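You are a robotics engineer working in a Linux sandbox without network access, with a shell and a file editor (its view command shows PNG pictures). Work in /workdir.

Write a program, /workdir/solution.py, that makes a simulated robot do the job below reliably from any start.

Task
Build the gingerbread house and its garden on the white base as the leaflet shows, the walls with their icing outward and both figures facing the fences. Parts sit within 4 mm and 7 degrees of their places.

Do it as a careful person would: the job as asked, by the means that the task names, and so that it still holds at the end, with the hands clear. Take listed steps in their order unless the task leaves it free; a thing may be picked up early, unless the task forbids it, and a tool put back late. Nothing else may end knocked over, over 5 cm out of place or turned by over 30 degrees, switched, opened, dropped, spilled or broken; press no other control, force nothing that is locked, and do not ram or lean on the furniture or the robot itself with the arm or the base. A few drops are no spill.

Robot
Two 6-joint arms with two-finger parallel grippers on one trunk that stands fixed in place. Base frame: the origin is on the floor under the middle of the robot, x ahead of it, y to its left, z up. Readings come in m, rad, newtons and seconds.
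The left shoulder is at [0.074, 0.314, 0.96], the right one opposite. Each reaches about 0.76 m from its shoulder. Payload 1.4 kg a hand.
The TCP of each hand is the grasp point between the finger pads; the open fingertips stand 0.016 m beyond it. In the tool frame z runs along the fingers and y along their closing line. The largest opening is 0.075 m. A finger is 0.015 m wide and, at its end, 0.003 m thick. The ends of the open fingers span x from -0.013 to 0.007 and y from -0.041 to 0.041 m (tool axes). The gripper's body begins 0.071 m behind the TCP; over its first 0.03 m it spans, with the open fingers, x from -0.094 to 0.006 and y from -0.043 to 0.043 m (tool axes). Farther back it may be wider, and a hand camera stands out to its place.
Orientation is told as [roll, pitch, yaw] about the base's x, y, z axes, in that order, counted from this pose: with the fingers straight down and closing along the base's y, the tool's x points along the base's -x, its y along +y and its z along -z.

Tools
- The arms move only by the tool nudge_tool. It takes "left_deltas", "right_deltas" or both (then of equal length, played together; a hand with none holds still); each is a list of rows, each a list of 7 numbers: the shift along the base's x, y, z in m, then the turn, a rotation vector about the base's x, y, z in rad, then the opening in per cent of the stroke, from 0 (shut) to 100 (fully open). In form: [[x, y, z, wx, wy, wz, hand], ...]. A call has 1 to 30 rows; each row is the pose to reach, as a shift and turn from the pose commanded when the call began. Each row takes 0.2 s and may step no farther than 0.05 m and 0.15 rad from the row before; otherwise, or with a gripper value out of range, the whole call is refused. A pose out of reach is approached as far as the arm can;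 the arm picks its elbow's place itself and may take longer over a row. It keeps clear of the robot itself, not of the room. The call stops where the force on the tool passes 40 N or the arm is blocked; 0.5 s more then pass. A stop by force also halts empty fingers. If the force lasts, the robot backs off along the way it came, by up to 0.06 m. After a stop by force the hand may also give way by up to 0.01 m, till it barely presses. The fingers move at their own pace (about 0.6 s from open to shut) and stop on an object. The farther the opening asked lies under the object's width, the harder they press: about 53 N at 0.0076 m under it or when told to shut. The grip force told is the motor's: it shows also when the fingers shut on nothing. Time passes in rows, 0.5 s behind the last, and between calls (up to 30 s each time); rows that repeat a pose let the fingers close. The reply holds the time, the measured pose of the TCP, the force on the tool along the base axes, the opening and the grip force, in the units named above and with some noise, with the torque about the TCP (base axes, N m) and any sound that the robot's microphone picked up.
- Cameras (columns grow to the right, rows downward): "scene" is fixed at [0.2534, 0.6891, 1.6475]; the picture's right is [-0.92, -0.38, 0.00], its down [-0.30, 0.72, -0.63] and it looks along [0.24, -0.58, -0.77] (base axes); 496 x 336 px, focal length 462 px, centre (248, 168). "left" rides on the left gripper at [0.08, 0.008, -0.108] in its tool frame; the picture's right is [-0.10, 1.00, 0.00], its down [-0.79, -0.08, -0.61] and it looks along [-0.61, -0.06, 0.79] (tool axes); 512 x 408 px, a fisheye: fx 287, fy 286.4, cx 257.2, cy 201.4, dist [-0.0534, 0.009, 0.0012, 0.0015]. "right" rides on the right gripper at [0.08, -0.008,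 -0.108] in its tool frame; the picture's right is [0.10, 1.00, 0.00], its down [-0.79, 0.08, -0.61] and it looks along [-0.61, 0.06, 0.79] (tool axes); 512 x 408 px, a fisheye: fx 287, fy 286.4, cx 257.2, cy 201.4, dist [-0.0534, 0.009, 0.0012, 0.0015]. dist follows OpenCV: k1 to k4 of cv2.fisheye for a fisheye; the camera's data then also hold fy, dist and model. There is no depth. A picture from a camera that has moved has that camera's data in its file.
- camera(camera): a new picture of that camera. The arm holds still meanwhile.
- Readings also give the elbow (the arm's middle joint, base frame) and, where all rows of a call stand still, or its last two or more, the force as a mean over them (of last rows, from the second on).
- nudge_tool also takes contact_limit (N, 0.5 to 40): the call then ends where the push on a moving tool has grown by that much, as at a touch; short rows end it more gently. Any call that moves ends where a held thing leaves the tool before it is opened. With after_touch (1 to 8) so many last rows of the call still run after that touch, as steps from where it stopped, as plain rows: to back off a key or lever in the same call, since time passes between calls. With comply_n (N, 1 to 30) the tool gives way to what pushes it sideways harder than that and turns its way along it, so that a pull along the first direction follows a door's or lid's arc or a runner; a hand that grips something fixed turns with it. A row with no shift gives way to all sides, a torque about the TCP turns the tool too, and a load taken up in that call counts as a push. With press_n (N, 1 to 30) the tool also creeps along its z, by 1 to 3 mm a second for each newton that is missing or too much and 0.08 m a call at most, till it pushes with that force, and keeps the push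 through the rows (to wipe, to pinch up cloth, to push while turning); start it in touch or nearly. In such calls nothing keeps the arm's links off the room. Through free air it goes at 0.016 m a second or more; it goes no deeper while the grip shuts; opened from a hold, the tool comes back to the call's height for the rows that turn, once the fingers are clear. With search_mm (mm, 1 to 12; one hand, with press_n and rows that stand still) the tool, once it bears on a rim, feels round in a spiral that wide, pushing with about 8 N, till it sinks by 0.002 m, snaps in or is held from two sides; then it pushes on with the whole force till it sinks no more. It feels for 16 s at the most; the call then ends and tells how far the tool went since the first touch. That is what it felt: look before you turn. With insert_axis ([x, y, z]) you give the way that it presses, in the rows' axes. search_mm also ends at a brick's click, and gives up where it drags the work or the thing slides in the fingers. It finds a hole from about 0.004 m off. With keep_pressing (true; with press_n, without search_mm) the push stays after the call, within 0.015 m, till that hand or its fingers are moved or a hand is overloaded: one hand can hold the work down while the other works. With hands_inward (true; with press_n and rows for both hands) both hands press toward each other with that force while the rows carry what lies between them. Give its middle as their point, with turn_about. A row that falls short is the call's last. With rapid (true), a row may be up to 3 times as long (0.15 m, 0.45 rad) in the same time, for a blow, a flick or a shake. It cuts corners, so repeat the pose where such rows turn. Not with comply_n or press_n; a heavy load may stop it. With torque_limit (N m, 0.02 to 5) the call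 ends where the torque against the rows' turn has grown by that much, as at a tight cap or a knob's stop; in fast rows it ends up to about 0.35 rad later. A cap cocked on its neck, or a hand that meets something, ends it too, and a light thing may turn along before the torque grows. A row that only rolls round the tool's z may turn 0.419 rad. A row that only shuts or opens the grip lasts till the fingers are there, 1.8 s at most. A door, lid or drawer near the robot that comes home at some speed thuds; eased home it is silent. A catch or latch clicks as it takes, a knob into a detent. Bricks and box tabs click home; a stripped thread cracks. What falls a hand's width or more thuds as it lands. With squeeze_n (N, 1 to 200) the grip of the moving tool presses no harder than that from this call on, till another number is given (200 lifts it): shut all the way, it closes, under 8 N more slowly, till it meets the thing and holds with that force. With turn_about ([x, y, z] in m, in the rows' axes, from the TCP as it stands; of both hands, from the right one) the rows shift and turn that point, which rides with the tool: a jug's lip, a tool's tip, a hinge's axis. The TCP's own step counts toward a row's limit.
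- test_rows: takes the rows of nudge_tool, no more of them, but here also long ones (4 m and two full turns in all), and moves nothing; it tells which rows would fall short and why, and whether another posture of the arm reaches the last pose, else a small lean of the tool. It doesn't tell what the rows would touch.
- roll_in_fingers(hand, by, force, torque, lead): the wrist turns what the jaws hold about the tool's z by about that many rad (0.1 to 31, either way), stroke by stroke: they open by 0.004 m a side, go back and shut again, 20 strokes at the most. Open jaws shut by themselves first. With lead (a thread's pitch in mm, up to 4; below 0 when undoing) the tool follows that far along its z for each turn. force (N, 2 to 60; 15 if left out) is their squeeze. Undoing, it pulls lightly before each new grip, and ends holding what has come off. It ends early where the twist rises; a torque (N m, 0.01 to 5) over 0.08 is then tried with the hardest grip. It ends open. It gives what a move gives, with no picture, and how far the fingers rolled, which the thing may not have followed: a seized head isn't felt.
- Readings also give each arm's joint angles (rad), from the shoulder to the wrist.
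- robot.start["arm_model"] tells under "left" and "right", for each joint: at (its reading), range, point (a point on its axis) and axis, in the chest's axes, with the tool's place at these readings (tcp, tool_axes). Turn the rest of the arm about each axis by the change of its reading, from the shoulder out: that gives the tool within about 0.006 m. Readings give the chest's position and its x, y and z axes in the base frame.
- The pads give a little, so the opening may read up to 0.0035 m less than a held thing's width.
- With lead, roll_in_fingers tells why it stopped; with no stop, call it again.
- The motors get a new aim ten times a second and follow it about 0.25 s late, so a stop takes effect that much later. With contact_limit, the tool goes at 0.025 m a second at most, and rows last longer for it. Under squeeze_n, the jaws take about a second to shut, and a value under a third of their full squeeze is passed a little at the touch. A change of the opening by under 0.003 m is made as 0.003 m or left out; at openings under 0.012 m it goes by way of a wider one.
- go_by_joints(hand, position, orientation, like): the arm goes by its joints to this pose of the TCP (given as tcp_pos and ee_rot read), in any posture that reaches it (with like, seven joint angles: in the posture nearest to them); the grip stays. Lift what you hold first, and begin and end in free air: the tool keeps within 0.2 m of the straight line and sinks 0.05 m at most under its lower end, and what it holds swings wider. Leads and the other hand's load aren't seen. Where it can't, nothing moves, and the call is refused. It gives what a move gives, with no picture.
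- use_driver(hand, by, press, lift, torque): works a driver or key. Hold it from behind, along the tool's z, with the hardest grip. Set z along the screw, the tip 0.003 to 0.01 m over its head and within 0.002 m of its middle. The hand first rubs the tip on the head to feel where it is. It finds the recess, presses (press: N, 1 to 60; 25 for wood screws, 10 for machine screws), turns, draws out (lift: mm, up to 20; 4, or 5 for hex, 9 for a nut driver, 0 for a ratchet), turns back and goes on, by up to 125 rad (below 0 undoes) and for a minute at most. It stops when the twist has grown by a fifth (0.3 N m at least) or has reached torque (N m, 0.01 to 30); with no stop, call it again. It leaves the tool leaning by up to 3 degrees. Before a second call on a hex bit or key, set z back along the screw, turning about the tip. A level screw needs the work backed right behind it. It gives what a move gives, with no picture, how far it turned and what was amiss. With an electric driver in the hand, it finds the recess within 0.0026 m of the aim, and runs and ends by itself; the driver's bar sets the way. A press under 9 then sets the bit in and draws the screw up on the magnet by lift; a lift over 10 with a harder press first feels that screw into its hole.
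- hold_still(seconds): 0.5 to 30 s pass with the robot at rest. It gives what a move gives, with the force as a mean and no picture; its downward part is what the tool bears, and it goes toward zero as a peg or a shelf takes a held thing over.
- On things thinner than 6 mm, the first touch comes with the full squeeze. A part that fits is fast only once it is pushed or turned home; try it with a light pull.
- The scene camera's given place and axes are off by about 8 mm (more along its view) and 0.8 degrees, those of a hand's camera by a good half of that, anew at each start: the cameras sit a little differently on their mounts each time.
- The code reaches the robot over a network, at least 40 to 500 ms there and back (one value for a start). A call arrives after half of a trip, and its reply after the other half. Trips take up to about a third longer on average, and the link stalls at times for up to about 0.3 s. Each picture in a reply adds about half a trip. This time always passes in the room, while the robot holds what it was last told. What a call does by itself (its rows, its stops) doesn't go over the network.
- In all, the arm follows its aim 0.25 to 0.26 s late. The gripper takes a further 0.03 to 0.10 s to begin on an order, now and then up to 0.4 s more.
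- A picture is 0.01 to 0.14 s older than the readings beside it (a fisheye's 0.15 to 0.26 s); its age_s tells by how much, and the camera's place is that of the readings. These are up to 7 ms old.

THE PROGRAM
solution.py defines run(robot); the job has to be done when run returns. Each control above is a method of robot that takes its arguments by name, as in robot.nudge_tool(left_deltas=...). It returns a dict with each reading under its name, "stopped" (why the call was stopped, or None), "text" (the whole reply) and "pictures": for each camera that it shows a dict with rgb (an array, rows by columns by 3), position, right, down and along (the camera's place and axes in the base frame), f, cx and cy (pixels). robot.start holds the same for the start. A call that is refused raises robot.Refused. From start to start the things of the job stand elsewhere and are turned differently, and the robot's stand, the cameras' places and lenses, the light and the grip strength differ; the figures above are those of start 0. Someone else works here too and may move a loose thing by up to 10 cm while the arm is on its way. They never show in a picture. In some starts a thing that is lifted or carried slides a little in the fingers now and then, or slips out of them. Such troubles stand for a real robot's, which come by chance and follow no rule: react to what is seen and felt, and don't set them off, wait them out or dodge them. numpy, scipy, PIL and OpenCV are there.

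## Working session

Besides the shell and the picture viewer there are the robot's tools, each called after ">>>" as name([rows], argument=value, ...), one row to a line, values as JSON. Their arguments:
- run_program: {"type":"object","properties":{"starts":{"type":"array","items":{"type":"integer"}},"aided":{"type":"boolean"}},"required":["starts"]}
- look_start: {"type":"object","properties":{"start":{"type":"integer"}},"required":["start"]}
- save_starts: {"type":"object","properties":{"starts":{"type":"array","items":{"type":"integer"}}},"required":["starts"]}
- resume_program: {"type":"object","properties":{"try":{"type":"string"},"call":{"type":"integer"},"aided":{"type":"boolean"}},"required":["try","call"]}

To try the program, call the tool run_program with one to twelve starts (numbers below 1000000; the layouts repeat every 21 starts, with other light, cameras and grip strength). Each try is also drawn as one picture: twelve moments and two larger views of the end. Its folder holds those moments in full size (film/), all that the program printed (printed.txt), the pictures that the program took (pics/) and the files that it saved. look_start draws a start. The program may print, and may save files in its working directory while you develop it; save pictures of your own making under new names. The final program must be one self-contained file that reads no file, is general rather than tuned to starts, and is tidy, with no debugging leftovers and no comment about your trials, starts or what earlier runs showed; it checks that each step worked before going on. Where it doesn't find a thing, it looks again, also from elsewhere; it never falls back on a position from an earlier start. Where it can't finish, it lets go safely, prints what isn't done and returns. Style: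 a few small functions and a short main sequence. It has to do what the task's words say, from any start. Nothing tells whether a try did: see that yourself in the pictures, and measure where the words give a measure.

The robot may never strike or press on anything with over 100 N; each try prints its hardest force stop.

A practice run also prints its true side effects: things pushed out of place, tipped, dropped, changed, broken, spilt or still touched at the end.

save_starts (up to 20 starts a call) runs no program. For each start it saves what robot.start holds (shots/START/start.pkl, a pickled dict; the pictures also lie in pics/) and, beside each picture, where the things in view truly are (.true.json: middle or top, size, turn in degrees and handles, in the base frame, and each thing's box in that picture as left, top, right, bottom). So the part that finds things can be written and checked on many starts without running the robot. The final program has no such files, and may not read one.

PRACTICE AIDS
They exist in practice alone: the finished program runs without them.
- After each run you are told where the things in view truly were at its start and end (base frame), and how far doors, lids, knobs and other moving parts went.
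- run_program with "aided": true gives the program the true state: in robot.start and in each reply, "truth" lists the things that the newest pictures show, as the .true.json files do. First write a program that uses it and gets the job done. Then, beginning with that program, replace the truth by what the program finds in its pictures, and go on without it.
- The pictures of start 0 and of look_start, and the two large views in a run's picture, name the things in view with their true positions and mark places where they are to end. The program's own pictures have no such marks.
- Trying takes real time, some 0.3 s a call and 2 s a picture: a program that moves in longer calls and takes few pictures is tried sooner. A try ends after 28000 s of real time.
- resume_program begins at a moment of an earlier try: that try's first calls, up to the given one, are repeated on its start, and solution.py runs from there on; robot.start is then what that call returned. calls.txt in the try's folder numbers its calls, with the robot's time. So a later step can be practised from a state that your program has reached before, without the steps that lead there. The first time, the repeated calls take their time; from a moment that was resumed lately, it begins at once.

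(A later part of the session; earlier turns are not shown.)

View /workdir/runs/002_start1/pics/000_left.png

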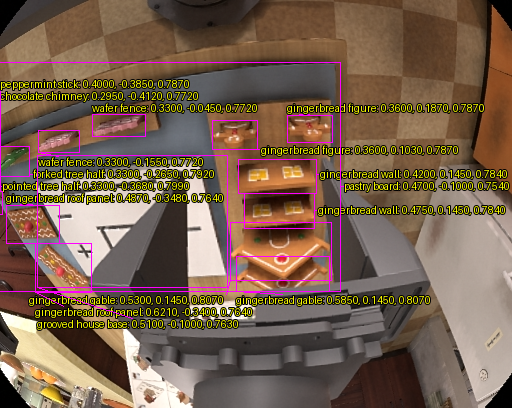

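```bash
cd /workdir; cat > tmp/rel.py <<'E'
import json,pickle,numpy as np
for i in range(20):
    T={}
    for c in ['scene','left','right']:
        for t in json.load(open(f'shots/{i}/pics/000_{c}.true.json'))['things']:
            T[(t['name'],tuple(t['centre']))]=t
    st=[t for t in T.values() if 'stick' in t['name']]
    g=[t for t in T.values() if 'gable' in t['name']]
    o=np.array([max(t['centre'][0] for t in g)-0.075,g[0]['centre'][1]-0.245,0])
    print(i,'origin',o.round(3),len(T), set(t['name'] for t in T.values())-{'gingerbread gable','gingerbread wall','gingerbread figure','wafer fence','forked tree half','pointed tree half','peppermint stick','gingerbread roof panel','chocolate chimney'})
    for k in sorted(T):
        t=T[k]
        if any(w in k[0] for w in ('roof','chim')) or t['yaw']!=-90 or t['tilt']!=0 or i==1 or 'base' in k[0]:
            print('    ',t['name'],(np.array(t['centre'])-o).round(3),t['yaw'],t['tilt'],t['foot_top_z'],t['size'])
E
python3 tmp/rel.py
```

```text
0 origin [0.61 0.05 0.  ] 14 set()
     chocolate chimney [-0.141  0.026  0.772] 18.0 0 [0.752, 0.792] [0.03, 0.026, 0.04]
     gingerbread roof panel [-0.055 -0.222  0.764] 96.0 0 [0.752, 0.776] [0.076, 0.13, 0.024]
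     gingerbread roof panel [ 0.11  -0.246  0.764] -44.0 0 [0.752, 0.776] [0.076, 0.13, 0.024]
1 origin [ 0.51 -0.1   0.  ] 16 {'grooved house base', 'pastry board'}
     chocolate chimney [-0.215 -0.312  0.772] -88.0 0 [0.752, 0.792] [0.03, 0.026, 0.04]
     forked tree half [-0.18  -0.165  0.792] -90.0 0 [0.752, 0.832] [0.066, 0.007, 0.08]
     gingerbread figure [-0.15   0.203  0.787] -90.0 0 [0.752, 0.822] [0.05, 0.007, 0.07]
     gingerbread figure [-0.15   0.287  0.787] -90.0 0 [0.752, 0.822] [0.05, 0.007, 0.07]
     gingerbread gable [0.02  0.245 0.807] -90.0 0 [0.752, 0.862] [0.143, 0.007, 0.11]
     gingerbread gable [0.075 0.245 0.807] -90.0 0 [0.752, 0.862] [0.143, 0.007, 0.11]
     gingerbread roof panel [-0.023 -0.248  0.764] 0.0 0 [0.752, 0.776] [0.076, 0.13, 0.024]
     gingerbread roof panel [ 0.111 -0.24   0.764] 116.0 0 [0.752, 0.776] [0.076, 0.13, 0.024]
     gingerbread wall [-0.09   0.245  0.784] -90.0 0 [0.752, 0.816] [0.091, 0.007, 0.064]
     gingerbread wall [-0.035  0.245  0.784] -90.0 0 [0.752, 0.816] [0.091, 0.007, 0.064]
     grooved house base [0.    0.    0.763] -90.0 0 [0.752, 0.774] [0.3, 0.22, 0.022]
     pastry board [-0.04   0.     0.754] -90.0 0 [0.74, 0.768] [0.66, 0.36, 0.028]
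     peppermint stick [-0.11  -0.285  0.787] -90.0 0 [0.752, 0.822] [0.012, 0.012, 0.07]
     pointed tree half [-0.18  -0.268  0.799] -90.0 0 [0.752, 0.846] [0.066, 0.007, 0.094]
     wafer fence [-0.18  -0.055  0.772] -90.0 0 [0.752, 0.792] [0.066, 0.007, 0.04]
     wafer fence [-0.18   0.055  0.772] -90.0 0 [0.752, 0.792] [0.066, 0.007, 0.04]
2 origin [ 0.46 -0.1   0.  ] 16 {'grooved house base', 'pastry board'}
     chocolate chimney [ 0.175 -0.133  0.755] 18.0 90 [0.74, 0.77] [0.03, 0.026, 0.04]
     gingerbread roof panel [-0.023 -0.248  0.764] 0.0 0 [0.752, 0.776] [0.076, 0.13, 0.024]
     gingerbread roof panel [ 0.106 -0.268  0.764] 151.0 0 [0.752, 0.776] [0.076, 0.13, 0.024]
     grooved house base [0.    0.    0.763] -90.0 0 [0.752, 0.774] [0.3, 0.22, 0.022]
3 origin [ 0.56 -0.05  0.  ] 16 {'grooved house base', 'pastry board'}
     chocolate chimney [-0.144 -0.304  0.772] -84.0 0 [0.752, 0.792] [0.03, 0.026, 0.04]
     gingerbread roof panel [-0.023 -0.248  0.764] 0.0 0 [0.752, 0.776] [0.076, 0.13, 0.024]
     gingerbread roof panel [ 0.087 -0.248  0.764] 0.0 0 [0.752, 0.776] [0.076, 0.13, 0.024]
     grooved house base [ 0.    -0.     0.763] -90.0 0 [0.752, 0.774] [0.3, 0.22, 0.022]
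4 origin [ 0.56 -0.05  0.  ] 16 {'grooved house base', 'pastry board'}
     chocolate chimney [-0.129 -0.238  0.772] -154.0 0 [0.752, 0.792] [0.03, 0.026, 0.04]
     gingerbread roof panel [-0.023 -0.248  0.764] 0.0 0 [0.752, 0.776] [0.076, 0.13, 0.024]
     gingerbread roof panel [ 0.116 -0.26   0.764] 100.0 0 [0.752, 0.776] [0.076, 0.13, 0.024]
     grooved house base [ 0.    -0.     0.763] -90.0 0 [0.752, 0.774] [0.3, 0.22, 0.022]
5 origin [0.61 0.   0.  ] 15 {'pastry board'}
     chocolate chimney [-0.143 -0.233  0.772] 101.0 0 [0.752, 0.792] [0.03, 0.026, 0.04]
     gingerbread roof panel [-0.023 -0.248  0.764] 0.0 0 [0.752, 0.776] [0.076, 0.13, 0.024]
     gingerbread roof panel [ 0.098 -0.263  0.764] 36.0 0 [0.752, 0.776] [0.076, 0.13, 0.024]
6 origin [ 0.46 -0.05  0.  ] 16 {'grooved house base', 'pastry board'}
     chocolate chimney [ 0.071 -0.287  0.772] 118.0 0 [0.752, 0.792] [0.03, 0.026, 0.04]
     gingerbread roof panel [-0.023 -0.248  0.764] 0.0 0 [0.752, 0.776] [0.076, 0.13, 0.024]
     gingerbread roof panel [ 0.153 -0.274  0.761] -176.0 13 [0.74, 0.782] [0.076, 0.13, 0.024]
     grooved house base [ 0.    -0.     0.763] -90.0 0 [0.752, 0.774] [0.3, 0.22, 0.022]
7 origin [ 0.46 -0.05  0.  ] 16 {'grooved house base', 'pastry board'}
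     chocolate chimney [-0.123 -0.329  0.772] -158.0 0 [0.752, 0.792] [0.03, 0.026, 0.04]
     gingerbread roof panel [-0.03  -0.279  0.764] 172.0 0 [0.752, 0.776] [0.076, 0.13, 0.024]
     gingerbread roof panel [ 0.087 -0.248  0.764] 0.0 0 [0.752, 0.776] [0.076, 0.13, 0.024]
     grooved house base [ 0.    -0.     0.763] -90.0 0 [0.752, 0.774] [0.3, 0.22, 0.022]
8 origin [0.56 0.   0.  ] 16 {'grooved house base', 'pastry board'}
     chocolate chimney [-0.099 -0.322  0.772] -165.0 0 [0.752, 0.792] [0.03, 0.026, 0.04]
     gingerbread roof panel [-0.023 -0.248  0.764] 0.0 0 [0.752, 0.776] [0.076, 0.13, 0.024]
     gingerbread roof panel [ 0.121 -0.204  0.764] -90.0 0 [0.752, 0.776] [0.076, 0.13, 0.024]
     grooved house base [0.    0.    0.763] -90.0 0 [0.752, 0.774] [0.3, 0.22, 0.022]
9 origin [ 0.61 -0.1   0.  ] 14 set()
     chocolate chimney [-0.092 -0.246  0.772] -15.0 0 [0.752, 0.792] [0.03, 0.026, 0.04]
     gingerbread roof panel [-0.023 -0.248  0.764] 0.0 0 [0.752, 0.776] [0.076, 0.13, 0.024]
     gingerbread roof panel [ 0.093 -0.254  0.764] 151.0 0 [0.752, 0.776] [0.076, 0.13, 0.024]
10 origin [ 0.56 -0.05  0.  ] 16 {'grooved house base', 'pastry board'}
     chocolate chimney [-0.142 -0.042  0.772] -94.0 0 [0.752, 0.792] [0.03, 0.026, 0.04]
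     gingerbread roof panel [-0.046 -0.208  0.764] 90.0 0 [0.752, 0.776] [0.076, 0.13, 0.024]
     gingerbread roof panel [ 0.087 -0.248  0.764] 0.0 0 [0.752, 0.776] [0.076, 0.13, 0.024]
     grooved house base [ 0.    -0.     0.763] -90.0 0 [0.752, 0.774] [0.3, 0.22, 0.022]
11 origin [0.46 0.   0.  ] 16 {'grooved house base', 'pastry board'}
     chocolate chimney [-0.116 -0.194  0.772] 81.0 0 [0.752, 0.792] [0.03, 0.026, 0.04]
     gingerbread roof panel [-0.023 -0.248  0.764] 0.0 0 [0.752, 0.776] [0.076, 0.13, 0.024]
     gingerbread roof panel [ 0.107 -0.23   0.764] -71.0 0 [0.752, 0.776] [0.076, 0.13, 0.024]
     grooved house base [0.    0.    0.763] -90.0 0 [0.752, 0.774] [0.3, 0.22, 0.022]
12 origin [ 0.56 -0.05  0.  ] 16 {'grooved house base', 'pastry board'}
     chocolate chimney [ 0.174 -0.135  0.753] -97.0 90 [0.74, 0.766] [0.03, 0.026, 0.04]
     gingerbread roof panel [-0.023 -0.248  0.764] 0.0 0 [0.752, 0.776] [0.076, 0.13, 0.024]
     gingerbread roof panel [ 0.135 -0.303  0.764] -94.0 0 [0.752, 0.776] [0.076, 0.13, 0.024]
     grooved house base [ 0.    -0.     0.763] -90.0 0 [0.752, 0.774] [0.3, 0.22, 0.022]
13 origin [0.61 0.05 0.  ] 16 {'grooved house base', 'pastry board'}
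     chocolate chimney [-0.112 -0.208  0.772] -90.0 0 [0.752, 0.792] [0.03, 0.026, 0.04]
     gingerbread roof panel [-0.023 -0.248  0.764] 0.0 0 [0.752, 0.776] [0.076, 0.13, 0.024]
     gingerbread roof panel [ 0.122 -0.245  0.764] 61.0 0 [0.752, 0.776] [0.076, 0.13, 0.024]
     grooved house base [-0.     0.     0.763] -90.0 0 [0.752, 0.774] [0.3, 0.22, 0.022]
14 origin [0.51 0.   0.  ] 16 {'grooved house base', 'pastry board'}
     chocolate chimney [-0.143 -0.185  0.772] -74.0 0 [0.752, 0.792] [0.03, 0.026, 0.04]
     gingerbread roof panel [-0.023 -0.248  0.764] 0.0 0 [0.752, 0.776] [0.076, 0.13, 0.024]
     gingerbread roof panel [ 0.105 -0.237  0.764] 2.0 0 [0.752, 0.776] [0.076, 0.13, 0.024]
     grooved house base [0.    0.    0.763] -90.0 0 [0.752, 0.774] [0.3, 0.22, 0.022]
15 origin [0.51 0.1  0.  ] 16 {'grooved house base', 'pastry board'}
     chocolate chimney [ 0.175 -0.191  0.753] -63.0 90 [0.74, 0.766] [0.03, 0.026, 0.04]
     gingerbread roof panel [-0.023 -0.248  0.764] 0.0 0 [0.752, 0.776] [0.076, 0.13, 0.024]
     gingerbread roof panel [ 0.087 -0.248  0.764] 0.0 0 [0.752, 0.776] [0.076, 0.13, 0.024]
     grooved house base [0.    0.    0.763] -90.0 0 [0.752, 0.774] [0.3, 0.22, 0.022]
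16 origin [0.61 0.   0.  ] 16 {'grooved house base', 'pastry board'}
     chocolate chimney [-0.127 -0.199  0.772] 79.0 0 [0.752, 0.792] [0.03, 0.026, 0.04]
     gingerbread roof panel [-0.023 -0.248  0.764] 0.0 0 [0.752, 0.776] [0.076, 0.13, 0.024]
     gingerbread roof panel [ 0.147 -0.237  0.763] -9.0 14 [0.74, 0.785] [0.076, 0.13, 0.024]
     grooved house base [-0.     0.     0.763] -90.0 0 [0.752, 0.774] [0.3, 0.22, 0.022]
17 origin [0.56 0.   0.  ] 16 {'grooved house base', 'pastry board'}
     chocolate chimney [-0.141 -0.218  0.772] 155.0 0 [0.752, 0.792] [0.03, 0.026, 0.04]
     gingerbread roof panel [-0.023 -0.248  0.764] 0.0 0 [0.752, 0.776] [0.076, 0.13, 0.024]
     gingerbread roof panel [ 0.099 -0.258  0.764] 167.0 0 [0.752, 0.776] [0.076, 0.13, 0.024]
     grooved house base [0.    0.    0.763] -90.0 0 [0.752, 0.774] [0.3, 0.22, 0.022]
18 origin [ 0.51 -0.05  0.  ] 16 {'grooved house base', 'pastry board'}
     chocolate chimney [-0.147 -0.044  0.772] 90.0 0 [0.752, 0.792] [0.03, 0.026, 0.04]
     gingerbread roof panel [-0.023 -0.248  0.764] 0.0 0 [0.752, 0.776] [0.076, 0.13, 0.024]
     gingerbread roof panel [ 0.087 -0.248  0.764] 0.0 0 [0.752, 0.776] [0.076, 0.13, 0.024]
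     grooved house base [ 0.    -0.     0.763] -90.0 0 [0.752, 0.774] [0.3, 0.22, 0.022]
19 origin [ 0.51 -0.1   0.  ] 16 {'grooved house base', 'pastry board'}
     chocolate chimney [-0.141 -0.325  0.772] -156.0 0 [0.752, 0.792] [0.03, 0.026, 0.04]
     gingerbread roof panel [-0.023 -0.248  0.764] 0.0 0 [0.752, 0.776] [0.076, 0.13, 0.024]
     gingerbread roof panel [ 0.087 -0.248  0.764] 0.0 0 [0.752, 0.776] [0.076, 0.13, 0.024]
     grooved house base [0.    0.    0.763] -90.0 0 [0.752, 0.774] [0.3, 0.22, 0.022]
```

```bash
cd /workdir; cat > tmp/q.py <<'E'
import pickle,numpy as np
d=pickle.load(open('shots/0/start.pkl','rb'));p=d['pictures']['scene']
def hit(u,v,z):
    r=p['along']+p['right']*(u-p['cx'])/p['f']+p['down']*(v-p['cy'])/p['f']
    return (p['position']+r*(z-p['position'][2])/r[2]-[0.61,0.05,0]).round(3)
for n,u,v,z in [('leaf',270,670,.74),('leaf',478,303,.74),('base',443,581,.774),('base',703,672,.774),('base',840,397,.774),('base',612,330,.774),('cross',665,378,.774),('hole',688,632,.774),('fig',592,588,.774),('fig',756,404,.774),('fen',778,472,.774),('fen',729,567,.774),('h',587,417,.774),('h',692,451,.774),('h',647,531,.774),('h',535,495,.774)]:
    print(n,hit(u/3,v/3,z))
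E
python3 tmp/q.py
```

```text
leaf [0.201 0.246 0.74 ]
leaf [ 0.257 -0.179  0.74 ]
base [0.103 0.141 0.774]
base [-0.118  0.14   0.774]
base [-0.116 -0.163  0.774]
base [ 0.104 -0.163  0.774]
cross [ 0.034 -0.126  0.774]
hole [-0.093  0.112  0.774]
fig [-0.008  0.103  0.774]
fig [-0.051 -0.127  0.774]
fen [-0.097 -0.063  0.774]
fen [-0.098  0.043  0.774]
h [ 0.077 -0.058  0.774]
h [-0.022 -0.057  0.774]
h [-0.023  0.035  0.774]
h [0.077 0.036 0.774]
```

```bash
cd /workdir; mkdir -p dev; cat > dev/lib0.py <<'E'
import numpy as np, pickle, os, cv2
from scipy.spatial.transform import Rotation as Rot
R0=np.diag([-1.,1,-1])
def rpy(r): return Rot.from_euler('xyz',r).as_matrix()@R0
class Arm:
    def __init__(s,robot,name,log):
        s.r=robot;s.n=name;s.last=robot.start;s.g=100;s.log=log
    def pose(s):
        return np.array(s.last[s.n+'_tcp_pos']),rpy(s.last[s.n+'_ee_rot'])
    def go(s,p,R,g=None,step=0.04,**kw):
        if g is not None: s.g=g
        p0,Ra=s.pose()
        d=np.array(p)-p0; w=Rot.from_matrix(R@Ra.T).as_rotvec()
        n=int(max(1,np.ceil(np.linalg.norm(d)/step),np.ceil(np.linalg.norm(w)/0.14)))
        rows=[list(d*(i+1)/n)+list(w*(i+1)/n)+[s.g] for i in range(n)]
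        s.last=s.r.nudge_tool(**{s.n+'_deltas':rows},**kw)
        s.log.append(('go',s.n,np.array(p),R,s.last))
        if s.last['stopped']: print('stopped',s.last['stopped'])
        return s.last
    def snap(s,tag=''):
        r=s.r.camera(camera=s.n)
        s.log.append(('snap',s.n,tag,s.last,r))
        return r
E
cat dev/lib0.py > solution.py; cat >> solution.py <<'E'
def run(robot):
    log=[]
    print(os.getcwd(), os.listdir('.'), os.path.exists('/workdir/dev/lib0.py'))
    print([k for k in robot.start], dir(robot))
    o=np.array([0.46,0,0])
    L=Arm(robot,'left',log);R=Arm(robot,'right',log)
    r=R.go([0.27,-0.4,1.0],rpy([0,0,0]))
    print(r['text'], list(r), list(r['pictures']))
    for y in (0.17,0.08,-0.02,-0.1):
      for z,x,pt in ((0.98,0.19,-65),(0.88,0.17,-60)):
        L.go(o+[x,y,z],rpy([0,np.radians(pt),0]))
        r=L.snap()
    print(r['text'], list(r), list(r['pictures']))
    L.go(o+[0,0,0.95],rpy([0,0,0]))
    for x,y,z,pt in ((0,0,0.95,0),(0.05,0,0.95,20),(0.05,0,0.88,20),(0.05,0,0.84,0),(0.05,0.1,0.95,0),(0.0,0.245,0.95,0),(-0.1,0.245,0.9,0)):
        L.go(o+[x,y,z],rpy([0,np.radians(pt),0]))
        r=L.snap()
    pickle.dump(log,open('log.pkl','wb'))
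E
```

```text
(no output)
```

>>> run_program(starts=[11], aided=true)

```text
start 11: the program ran to its end; ended at 24 s after 32 calls; force stops 0; side effects: none; picture: runs/003_start11/film.png
truly, at the start (base frame, m): gingerbread gable middle [0.535, 0.245, 0.807], turned -90.0 degrees; gingerbread wall middle [0.425, 0.245, 0.784], turned -90.0 degrees; gingerbread roof panel middle [0.437, -0.248, 0.764], turned 0.0 degrees; gingerbread figure middle [0.31, 0.287, 0.787], turned -90.0 degrees; wafer fence middle [0.28, 0.055, 0.772], turned -90.0 degrees; gingerbread gable middle [0.48, 0.245, 0.807], turned -90.0 degrees; gingerbread wall middle [0.37, 0.245, 0.784], turned -90.0 degrees; gingerbread roof panel middle [0.567, -0.23, 0.764], turned -71.0 degrees; gingerbread figure middle [0.31, 0.203, 0.787], turned -90.0 degrees; wafer fence middle [0.28, -0.055, 0.772], turned -90.0 degrees; chocolate chimney middle [0.344, -0.194, 0.772], turned 81.0 degrees; forked tree half middle [0.28, -0.165, 0.792], turned -90.0 degrees; pointed tree half middle [0.28, -0.268, 0.799], turned -90.0 degrees; peppermint stick middle [0.35, -0.285, 0.787], turned -90.0 degrees; pastry board middle [0.42, 0.0, 0.754], turned -90.0 degrees; grooved house base middle [0.46, 0.0, 0.763], turned -90.0 degrees
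truly, at the end (base frame, m): gingerbread gable middle [0.535, 0.245, 0.807], turned -90.0 degrees; gingerbread wall middle [0.425, 0.245, 0.784], turned -90.0 degrees; gingerbread roof panel middle [0.437, -0.248, 0.764], turned 0.0 degrees; gingerbread figure middle [0.31, 0.287, 0.787], turned -90.0 degrees; wafer fence middle [0.28, 0.055, 0.772], turned -90.0 degrees; gingerbread gable middle [0.48, 0.245, 0.807], turned -90.0 degrees; gingerbread wall middle [0.37, 0.245, 0.784], turned -90.0 degrees; gingerbread roof panel middle [0.567, -0.23, 0.764], turned -71.0 degrees; gingerbread figure middle [0.31, 0.203, 0.787], turned -90.0 degrees; wafer fence middle [0.28, -0.055, 0.772], turned -90.0 degrees; chocolate chimney middle [0.344, -0.194, 0.772], turned 81.0 degrees; forked tree half middle [0.28, -0.165, 0.792], turned -90.0 degrees; pointed tree half middle [0.28, -0.268, 0.799], turned -90.0 degrees; peppermint stick middle [0.35, -0.285, 0.787], turned -90.0 degrees; pastry board middle [0.42, 0.0, 0.754], turned -90.0 degrees; grooved house base middle [0.46, 0.0, 0.763], turned -90.0 degrees
/workdir/runs/003_start11 ['.link', 'solution.py', 'printed.txt', 'pics'] True
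['stopped', 'text', 'clock', 'left_tcp_pos', 'left_ee_rot', 'left_wrist_force', 'left_torque', 'left_opening', 'left_grip_force', 'left_joint angles', 'left_elbow', 'right_tcp_pos', 'right_ee_rot', 'right_wrist_force', 'right_torque', 'right_opening', 'right_grip_force', 'right_joint angles', 'right_elbow', 'chest position', 'chest axes', 'truth', 'pictures', 'arm_model'] ['Refused', '__class__', '__delattr__', '__dict__', '__dir__', '__doc__', '__eq__', '__firstlineno__', '__format__', '__ge__', '__getattr__', '__getattribute__', '__getstate__', '__gt__', '__hash__', '__init__', '__init_subclass__', '__le__', '__lt__', '__module__', '__ne__', '__new__', '__reduce__', '__reduce_ex__', '__repr__', '__setattr__', '__sizeof__', '__static_attributes__', '__str__', '__subclasshook__', '__weakref__', '_answer', '_n', 'start']
clock: 2.4
left_tcp_pos: [0.3041, 0.2554, 0.9746]
left_ee_rot: [0.009, -0.009, -0.002]
left_wrist_force: [-0.4, 0.6, -0.6]
left_torque: [-0.01, -0.01, -0.02]
left_opening: 0.0749
left_grip_force: 0.1
left_joint angles: [0.161, 0.068, 0.0, 1.775, 1.292, 1.581, 0.159]
left_elbow: [0.0971, 0.294, 1.2229]
right_tcp_pos: [0.2652, -0.3983, 0.9992]
right_ee_rot: [-0.004, 0.01, -0.004]
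right_wrist_force: [-3.9, 2.2, -3.0]
right_torque: [0.03, 0.03, -0.04]
right_opening: 0.0749
right_grip_force: 0.1
right_joint angles: [-0.372, -0.007, 0.0, 1.758, 1.4, 1.578, -0.37]
right_elbow: [0.077, -0.3067, 1.2241]
right joints allow a turn about the tool's z of: [2.618, -1.745]
chest position: [0.0001, -0.0001, 0.9599]
chest axes: [[1.0, 0.0, 0.0], [0.0, 1.0, 0.0], [0.0, 0.0, 1.0]] ['stopped', 'text', 'clock', 'left_tcp_pos', 'left_ee_rot', 'left_wrist_force', 'left_torque', 'left_opening', 'left_grip_force', 'left_joint angles', 'left_elbow', 'right_tcp_pos', 'right_ee_rot', 'right_wrist_force', 'right_torque', 'right_opening', 'right_grip_force', 'right_joint angles', 'right_elbow', "right joints allow a turn about the tool's z of", 'chest position', 'chest axes', 'truth', 'pictures'] []
taken ['stopped', 'text', 'taken', 'truth', 'pictures'] ['left']
```

```bash
cd /workdir; ls runs/003_start11 runs/003_start11/pics; cat runs/003_start11/calls.txt | head; cat > dev/mont.py <<'E'
import sys,cv2,numpy as np,glob
def mont(files,out,cols=3,s=1.0,rot=False,crop=None):
    ims=[]
    for f in files:
        im=cv2.imread(f) if isinstance(f,str) else f
        if crop: im=im[crop[1]:crop[3],crop[0]:crop[2]]
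        if rot: im=im[::-1,::-1]
        im=cv2.resize(im,None,fx=s,fy=s,interpolation=cv2.INTER_CUBIC if s>1 else cv2.INTER_AREA)
        if isinstance(f,str): cv2.putText(im,f.split('/')[-1][:-4],(5,15),0,0.5,(0,255,255),1)
        ims.append(im)
    h=max(i.shape[0] for i in ims);w=max(i.shape[1] for i in ims)
    ims=[cv2.copyMakeBorder(i,0,h-i.shape[0],0,w-i.shape[1],0) for i in ims]
    while len(ims)%cols: ims.append(ims[0]*0)
    cv2.imwrite(out,np.vstack([np.hstack(ims[i:i+cols]) for i in range(0,len(ims),cols)]))
if __name__=='__main__':
    mont(sys.argv[5:],sys.argv[1],int(sys.argv[2]),float(sys.argv[3]),sys.argv[4]=='1')
E
python3 dev/mont.py tmp/m.png 4 1 1 $(ls runs/003_start11/pics/*left.png | head -16)
```

```text
runs/003_start11:
calls.txt
film
film.png
log.pkl
pics
printed.txt
solution.py

runs/003_start11/pics:
000_left.json
000_left.png
000_right.json
000_right.png
000_scene.json
000_scene.png
003_left.json
003_left.png
006_left.json
006_left.png
008_left.json
008_left.png
010_left.json
010_left.png
012_left.json
012_left.png
015_left.json
015_left.png
017_left.json
017_left.png
019_left.json
019_left.png
022_left.json
022_left.png
025_left.json
025_left.png
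027_left.json
027_left.png
029_left.json
029_left.png
031_left.json
031_left.png
034_left.json
034_left.png
036_left.json
036_left.png
1 2.4 s nudge_tool
2 4.8 s nudge_tool
3 4.9 s camera
4 6.2 s nudge_tool
5 6.2 s camera
6 7.9 s nudge_tool
7 8.0 s camera
8 9.3 s nudge_tool
9 9.4 s camera
10 10.8 s nudge_tool
```

View /workdir/tmp/m.png

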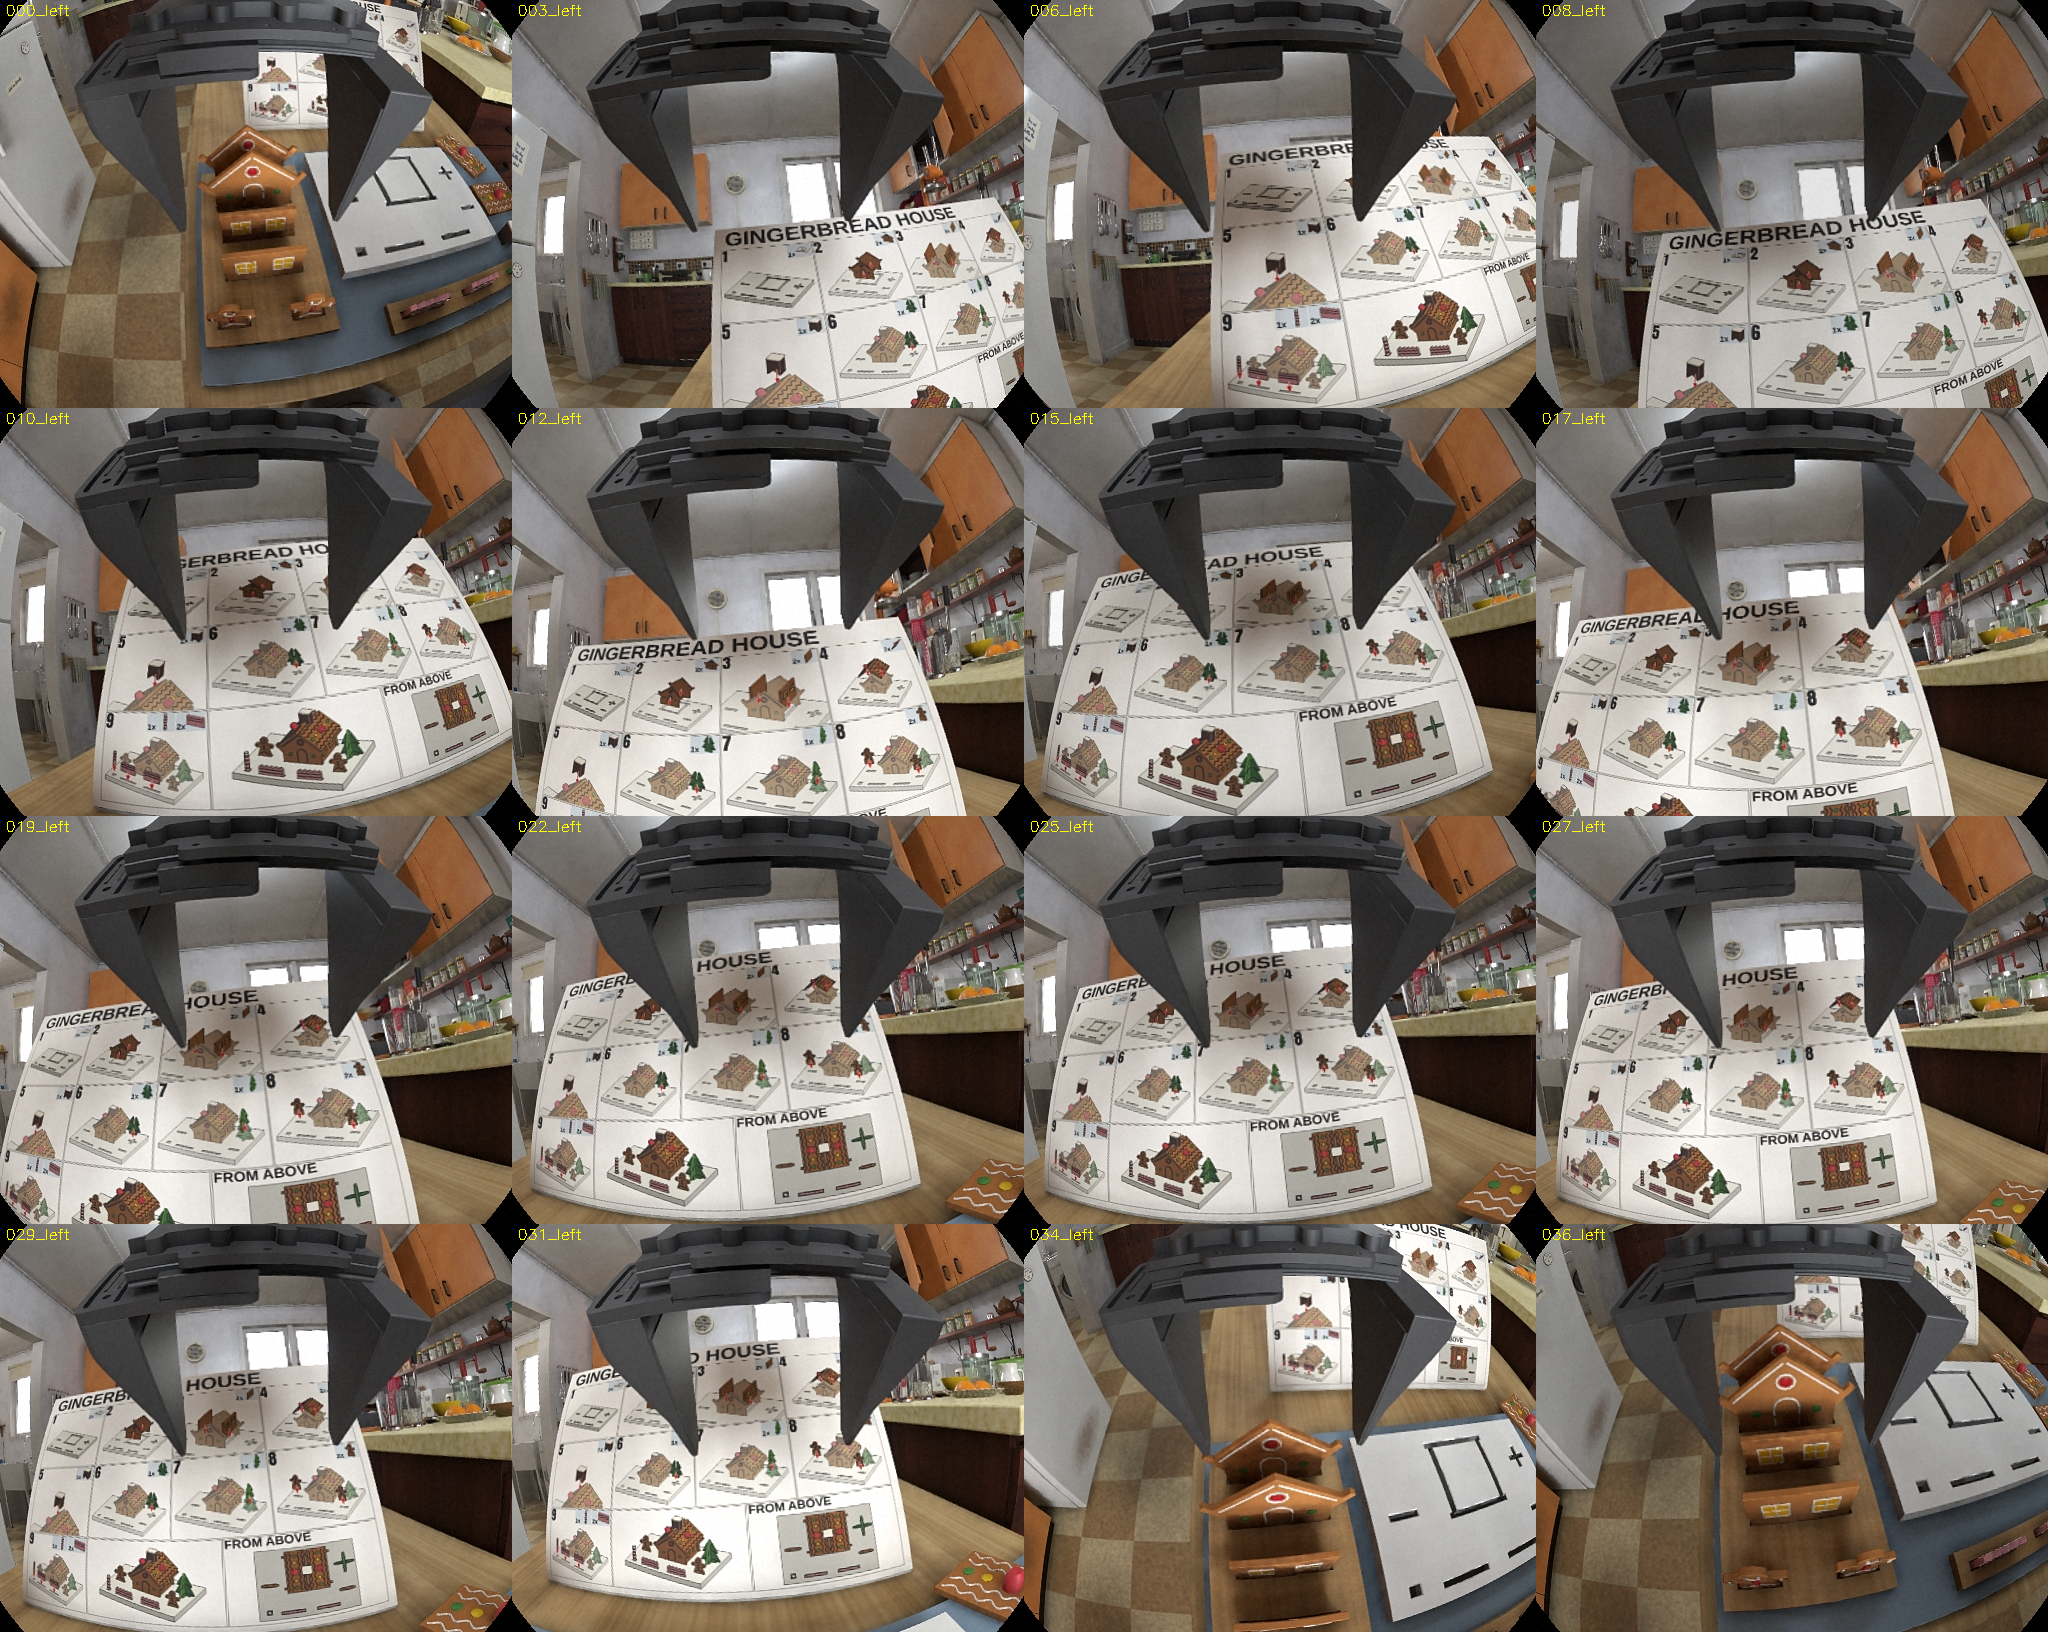

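```bash
cd /workdir; python3 -c "
import pickle,numpy as np
np.set_printoptions(precision=3,suppress=True)
log=pickle.load(open('runs/003_start11/log.pkl','rb'))
for e in log:
    if e[0]=='go' and e[1]=='left':
        r=e[4]; print(e[2],r['left_tcp_pos'],r['left_ee_rot'],r['left_joint angles'],r['left_wrist_force'],r['stopped'],[l for l in r['text'].split('\n') if not l.startswith(('left_','right_','chest','clock'))])
"
python3 dev/mont.py tmp/m.png 2 2.6 1 runs/003_start11/pics/{010,015,017,012}_left.png;  python3 -c "
import sys;sys.path.insert(0,'dev')
from mont import *
mont(['runs/003_start11/pics/%s_left.png'%s for s in ('010','015','017','006')],'tmp/m.png',2,2.2,True,(20,0,480,290))"
```

```text
[0.65 0.17 0.98] [0.6436, 0.1722, 0.9804] [-0.019, -1.122, 0.021] [0.274, 0.553, 0.0, 1.496, -0.016, 1.815, 0.131] [-7.1, 2.6, -1.2] None ["left joints allow a turn about the tool's z of: [2.094, -1.92]"]
[0.63 0.17 0.88] [0.6377, 0.1703, 0.8911] [0.01, -1.071, -0.011] [0.279, 0.675, 0.0, 1.634, -0.223, 1.817, 0.131] [-0.4, 0.5, 1.8] None ["left joints allow a turn about the tool's z of: [2.094, -1.92]"]
[0.65 0.08 0.98] [0.65, 0.0817, 0.9746] [0.002, -1.132, -0.01] [0.443, 0.712, 0.0, 1.262, 0.073, 1.962, 0.194] [-7.3, 3.9, -1.6] None ["left joints allow a turn about the tool's z of: [2.269, -1.745]"]
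[0.63 0.08 0.88] [0.6293, 0.0806, 0.8849] [0.009, -1.046, -0.005] [0.457, 0.778, 0.0, 1.445, -0.079, 1.967, 0.241] [-2.0, 1.0, 2.3] None ["left joints allow a turn about the tool's z of: [2.269, -1.745]"]
[ 0.65 -0.02  0.98] [0.6474, -0.023, 0.9762] [-0.018, -1.131, 0.012] [0.614, 1.0, 0.0, 0.728, 0.361, 2.114, 0.295] [-9.1, 6.4, -1.3] None ["left joints allow a turn about the tool's z of: [2.269, -1.745]"]
[ 0.63 -0.02  0.88] [0.6343, -0.0176, 0.8872] [0.005, -1.058, 0.005] [0.616, 1.018, 0.0, 0.993, 0.169, 2.108, 0.339] [3.2, -3.8, 0.8] None ["left joints allow a turn about the tool's z of: [2.443, -1.745]"]
[ 0.65 -0.1   0.98] [0.6429, -0.0644, 0.9398] [-0.019, -1.107, 0.012] [0.674, 1.29, 0.0, 0.281, 0.567, 2.155, 0.347] [0.0, 0.6, 0.7] None ['left hand out of reach, approached as far as the arm can: row 3 (row 3: the arm is stretched; short by 0.026 m and 0.017 rad)', "left joints allow a turn about the tool's z of: [0.0, 0.0]"]
[ 0.63 -0.1   0.88] [0.6375, -0.0679, 0.9248] [0.011, -1.084, -0.01] [0.684, 1.299, 0.0, 0.304, 0.567, 2.164, 0.36] [0.5, 0.2, 1.5] None ['left hand out of reach, approached as far as the arm can: row 1 (row 1: the arm is stretched; short by 0.025 m and 0.017 rad)', "left joints allow a turn about the tool's z of: [0.0, -1.571]"]
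[0.46 0.   0.95] [0.6227, -0.0612, 0.9091] [0.043, -0.993, -0.035] [0.684, 1.29, 0.0, 0.314, 0.672, 2.142, 0.403] [-1.0, 1.2, -0.4] None ['left hand out of reach, approached as far as the arm can: row 1 (row 1: the arm is stretched; short by 0.009 m and 0.052 rad)', "left joints allow a turn about the tool's z of: [0.0, 0.0]"]
[0.46 0.   0.95] [0.6118, -0.0575, 0.9036] [0.035, -0.934, -0.025] [0.682, 1.265, 0.0, 0.346, 0.728, 2.115, 0.44] [1.0, -0.7, -0.6] None ['left hand out of reach, approached as far as the arm can: row 1 (row 1: the arm is stretched; short by 0.009 m and 0.07 rad)', "left joints allow a turn about the tool's z of: [0.0, 0.0]"]
[0.51 0.   0.95] [0.6106, -0.0566, 0.9083] [0.034, -0.932, -0.025] [0.682, 1.262, 0.0, 0.335, 0.745, 2.115, 0.44] [1.8, -0.6, -0.1] None ['left hand out of reach, approached as far as the arm can: row 1 (row 1: the arm is stretched; short by 0.011 m and 0.122 rad)', "left joints allow a turn about the tool's z of: [0.0, -1.571]"]
[0.51 0.   0.88] [0.6095, -0.0566, 0.9217] [0.002, -0.934, 0.003] [0.681, 1.255, 0.0, 0.295, 0.782, 2.105, 0.45] [1.8, -1.5, -1.2] None ['left hand out of reach, approached as far as the arm can: row 1 (row 1: the arm is stretched; short by 0.01 m and 0.105 rad)', "left joints allow a turn about the tool's z of: [0.0, -1.571]"]
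[0.51 0.   0.84] [0.6056, -0.0546, 0.9222] [0.004, -0.913, -0.002] [0.677, 1.25, 0.0, 0.29, 0.815, 2.091, 0.457] [-3.3, 1.5, 0.7] None ['left hand out of reach, approached as far as the arm can: row 1 (row 1: the arm is stretched; short by 0.014 m and 0.105 rad)', "left joints allow a turn about the tool's z of: [0.0, -1.571]"]
[0.51 0.1  0.95] [0.5948, -0.0399, 0.9072] [0.017, -0.808, -0.016] [0.654, 1.26, 0.0, 0.271, 0.922, 2.03, 0.476] [0.1, 0.1, -0.9] None ['left hand out of reach, approached as far as the arm can: row 1 (row 1: the arm is stretched; short by 0.008 m and 0.052 rad)', "left joints allow a turn about the tool's z of: [0.0, -1.571]"]
[0.46  0.245 0.95 ] [0.4598, 0.2414, 0.9471] [0.009, 0.014, 0.019] [0.133, 0.757, 0.0, 0.915, 1.485, 1.578, 0.152] [6.3, -0.4, -0.4] None ["left joints allow a turn about the tool's z of: [2.269, -1.92]"]
[0.36  0.245 0.9  ] [0.3576, 0.2491, 0.909] [-0.005, 0.003, -0.003] [0.147, 0.314, 0.0, 1.745, 1.086, 1.566, 0.143] [5.2, -1.2, -0.4] None ["left joints allow a turn about the tool's z of: [2.269, -1.92]"]
```

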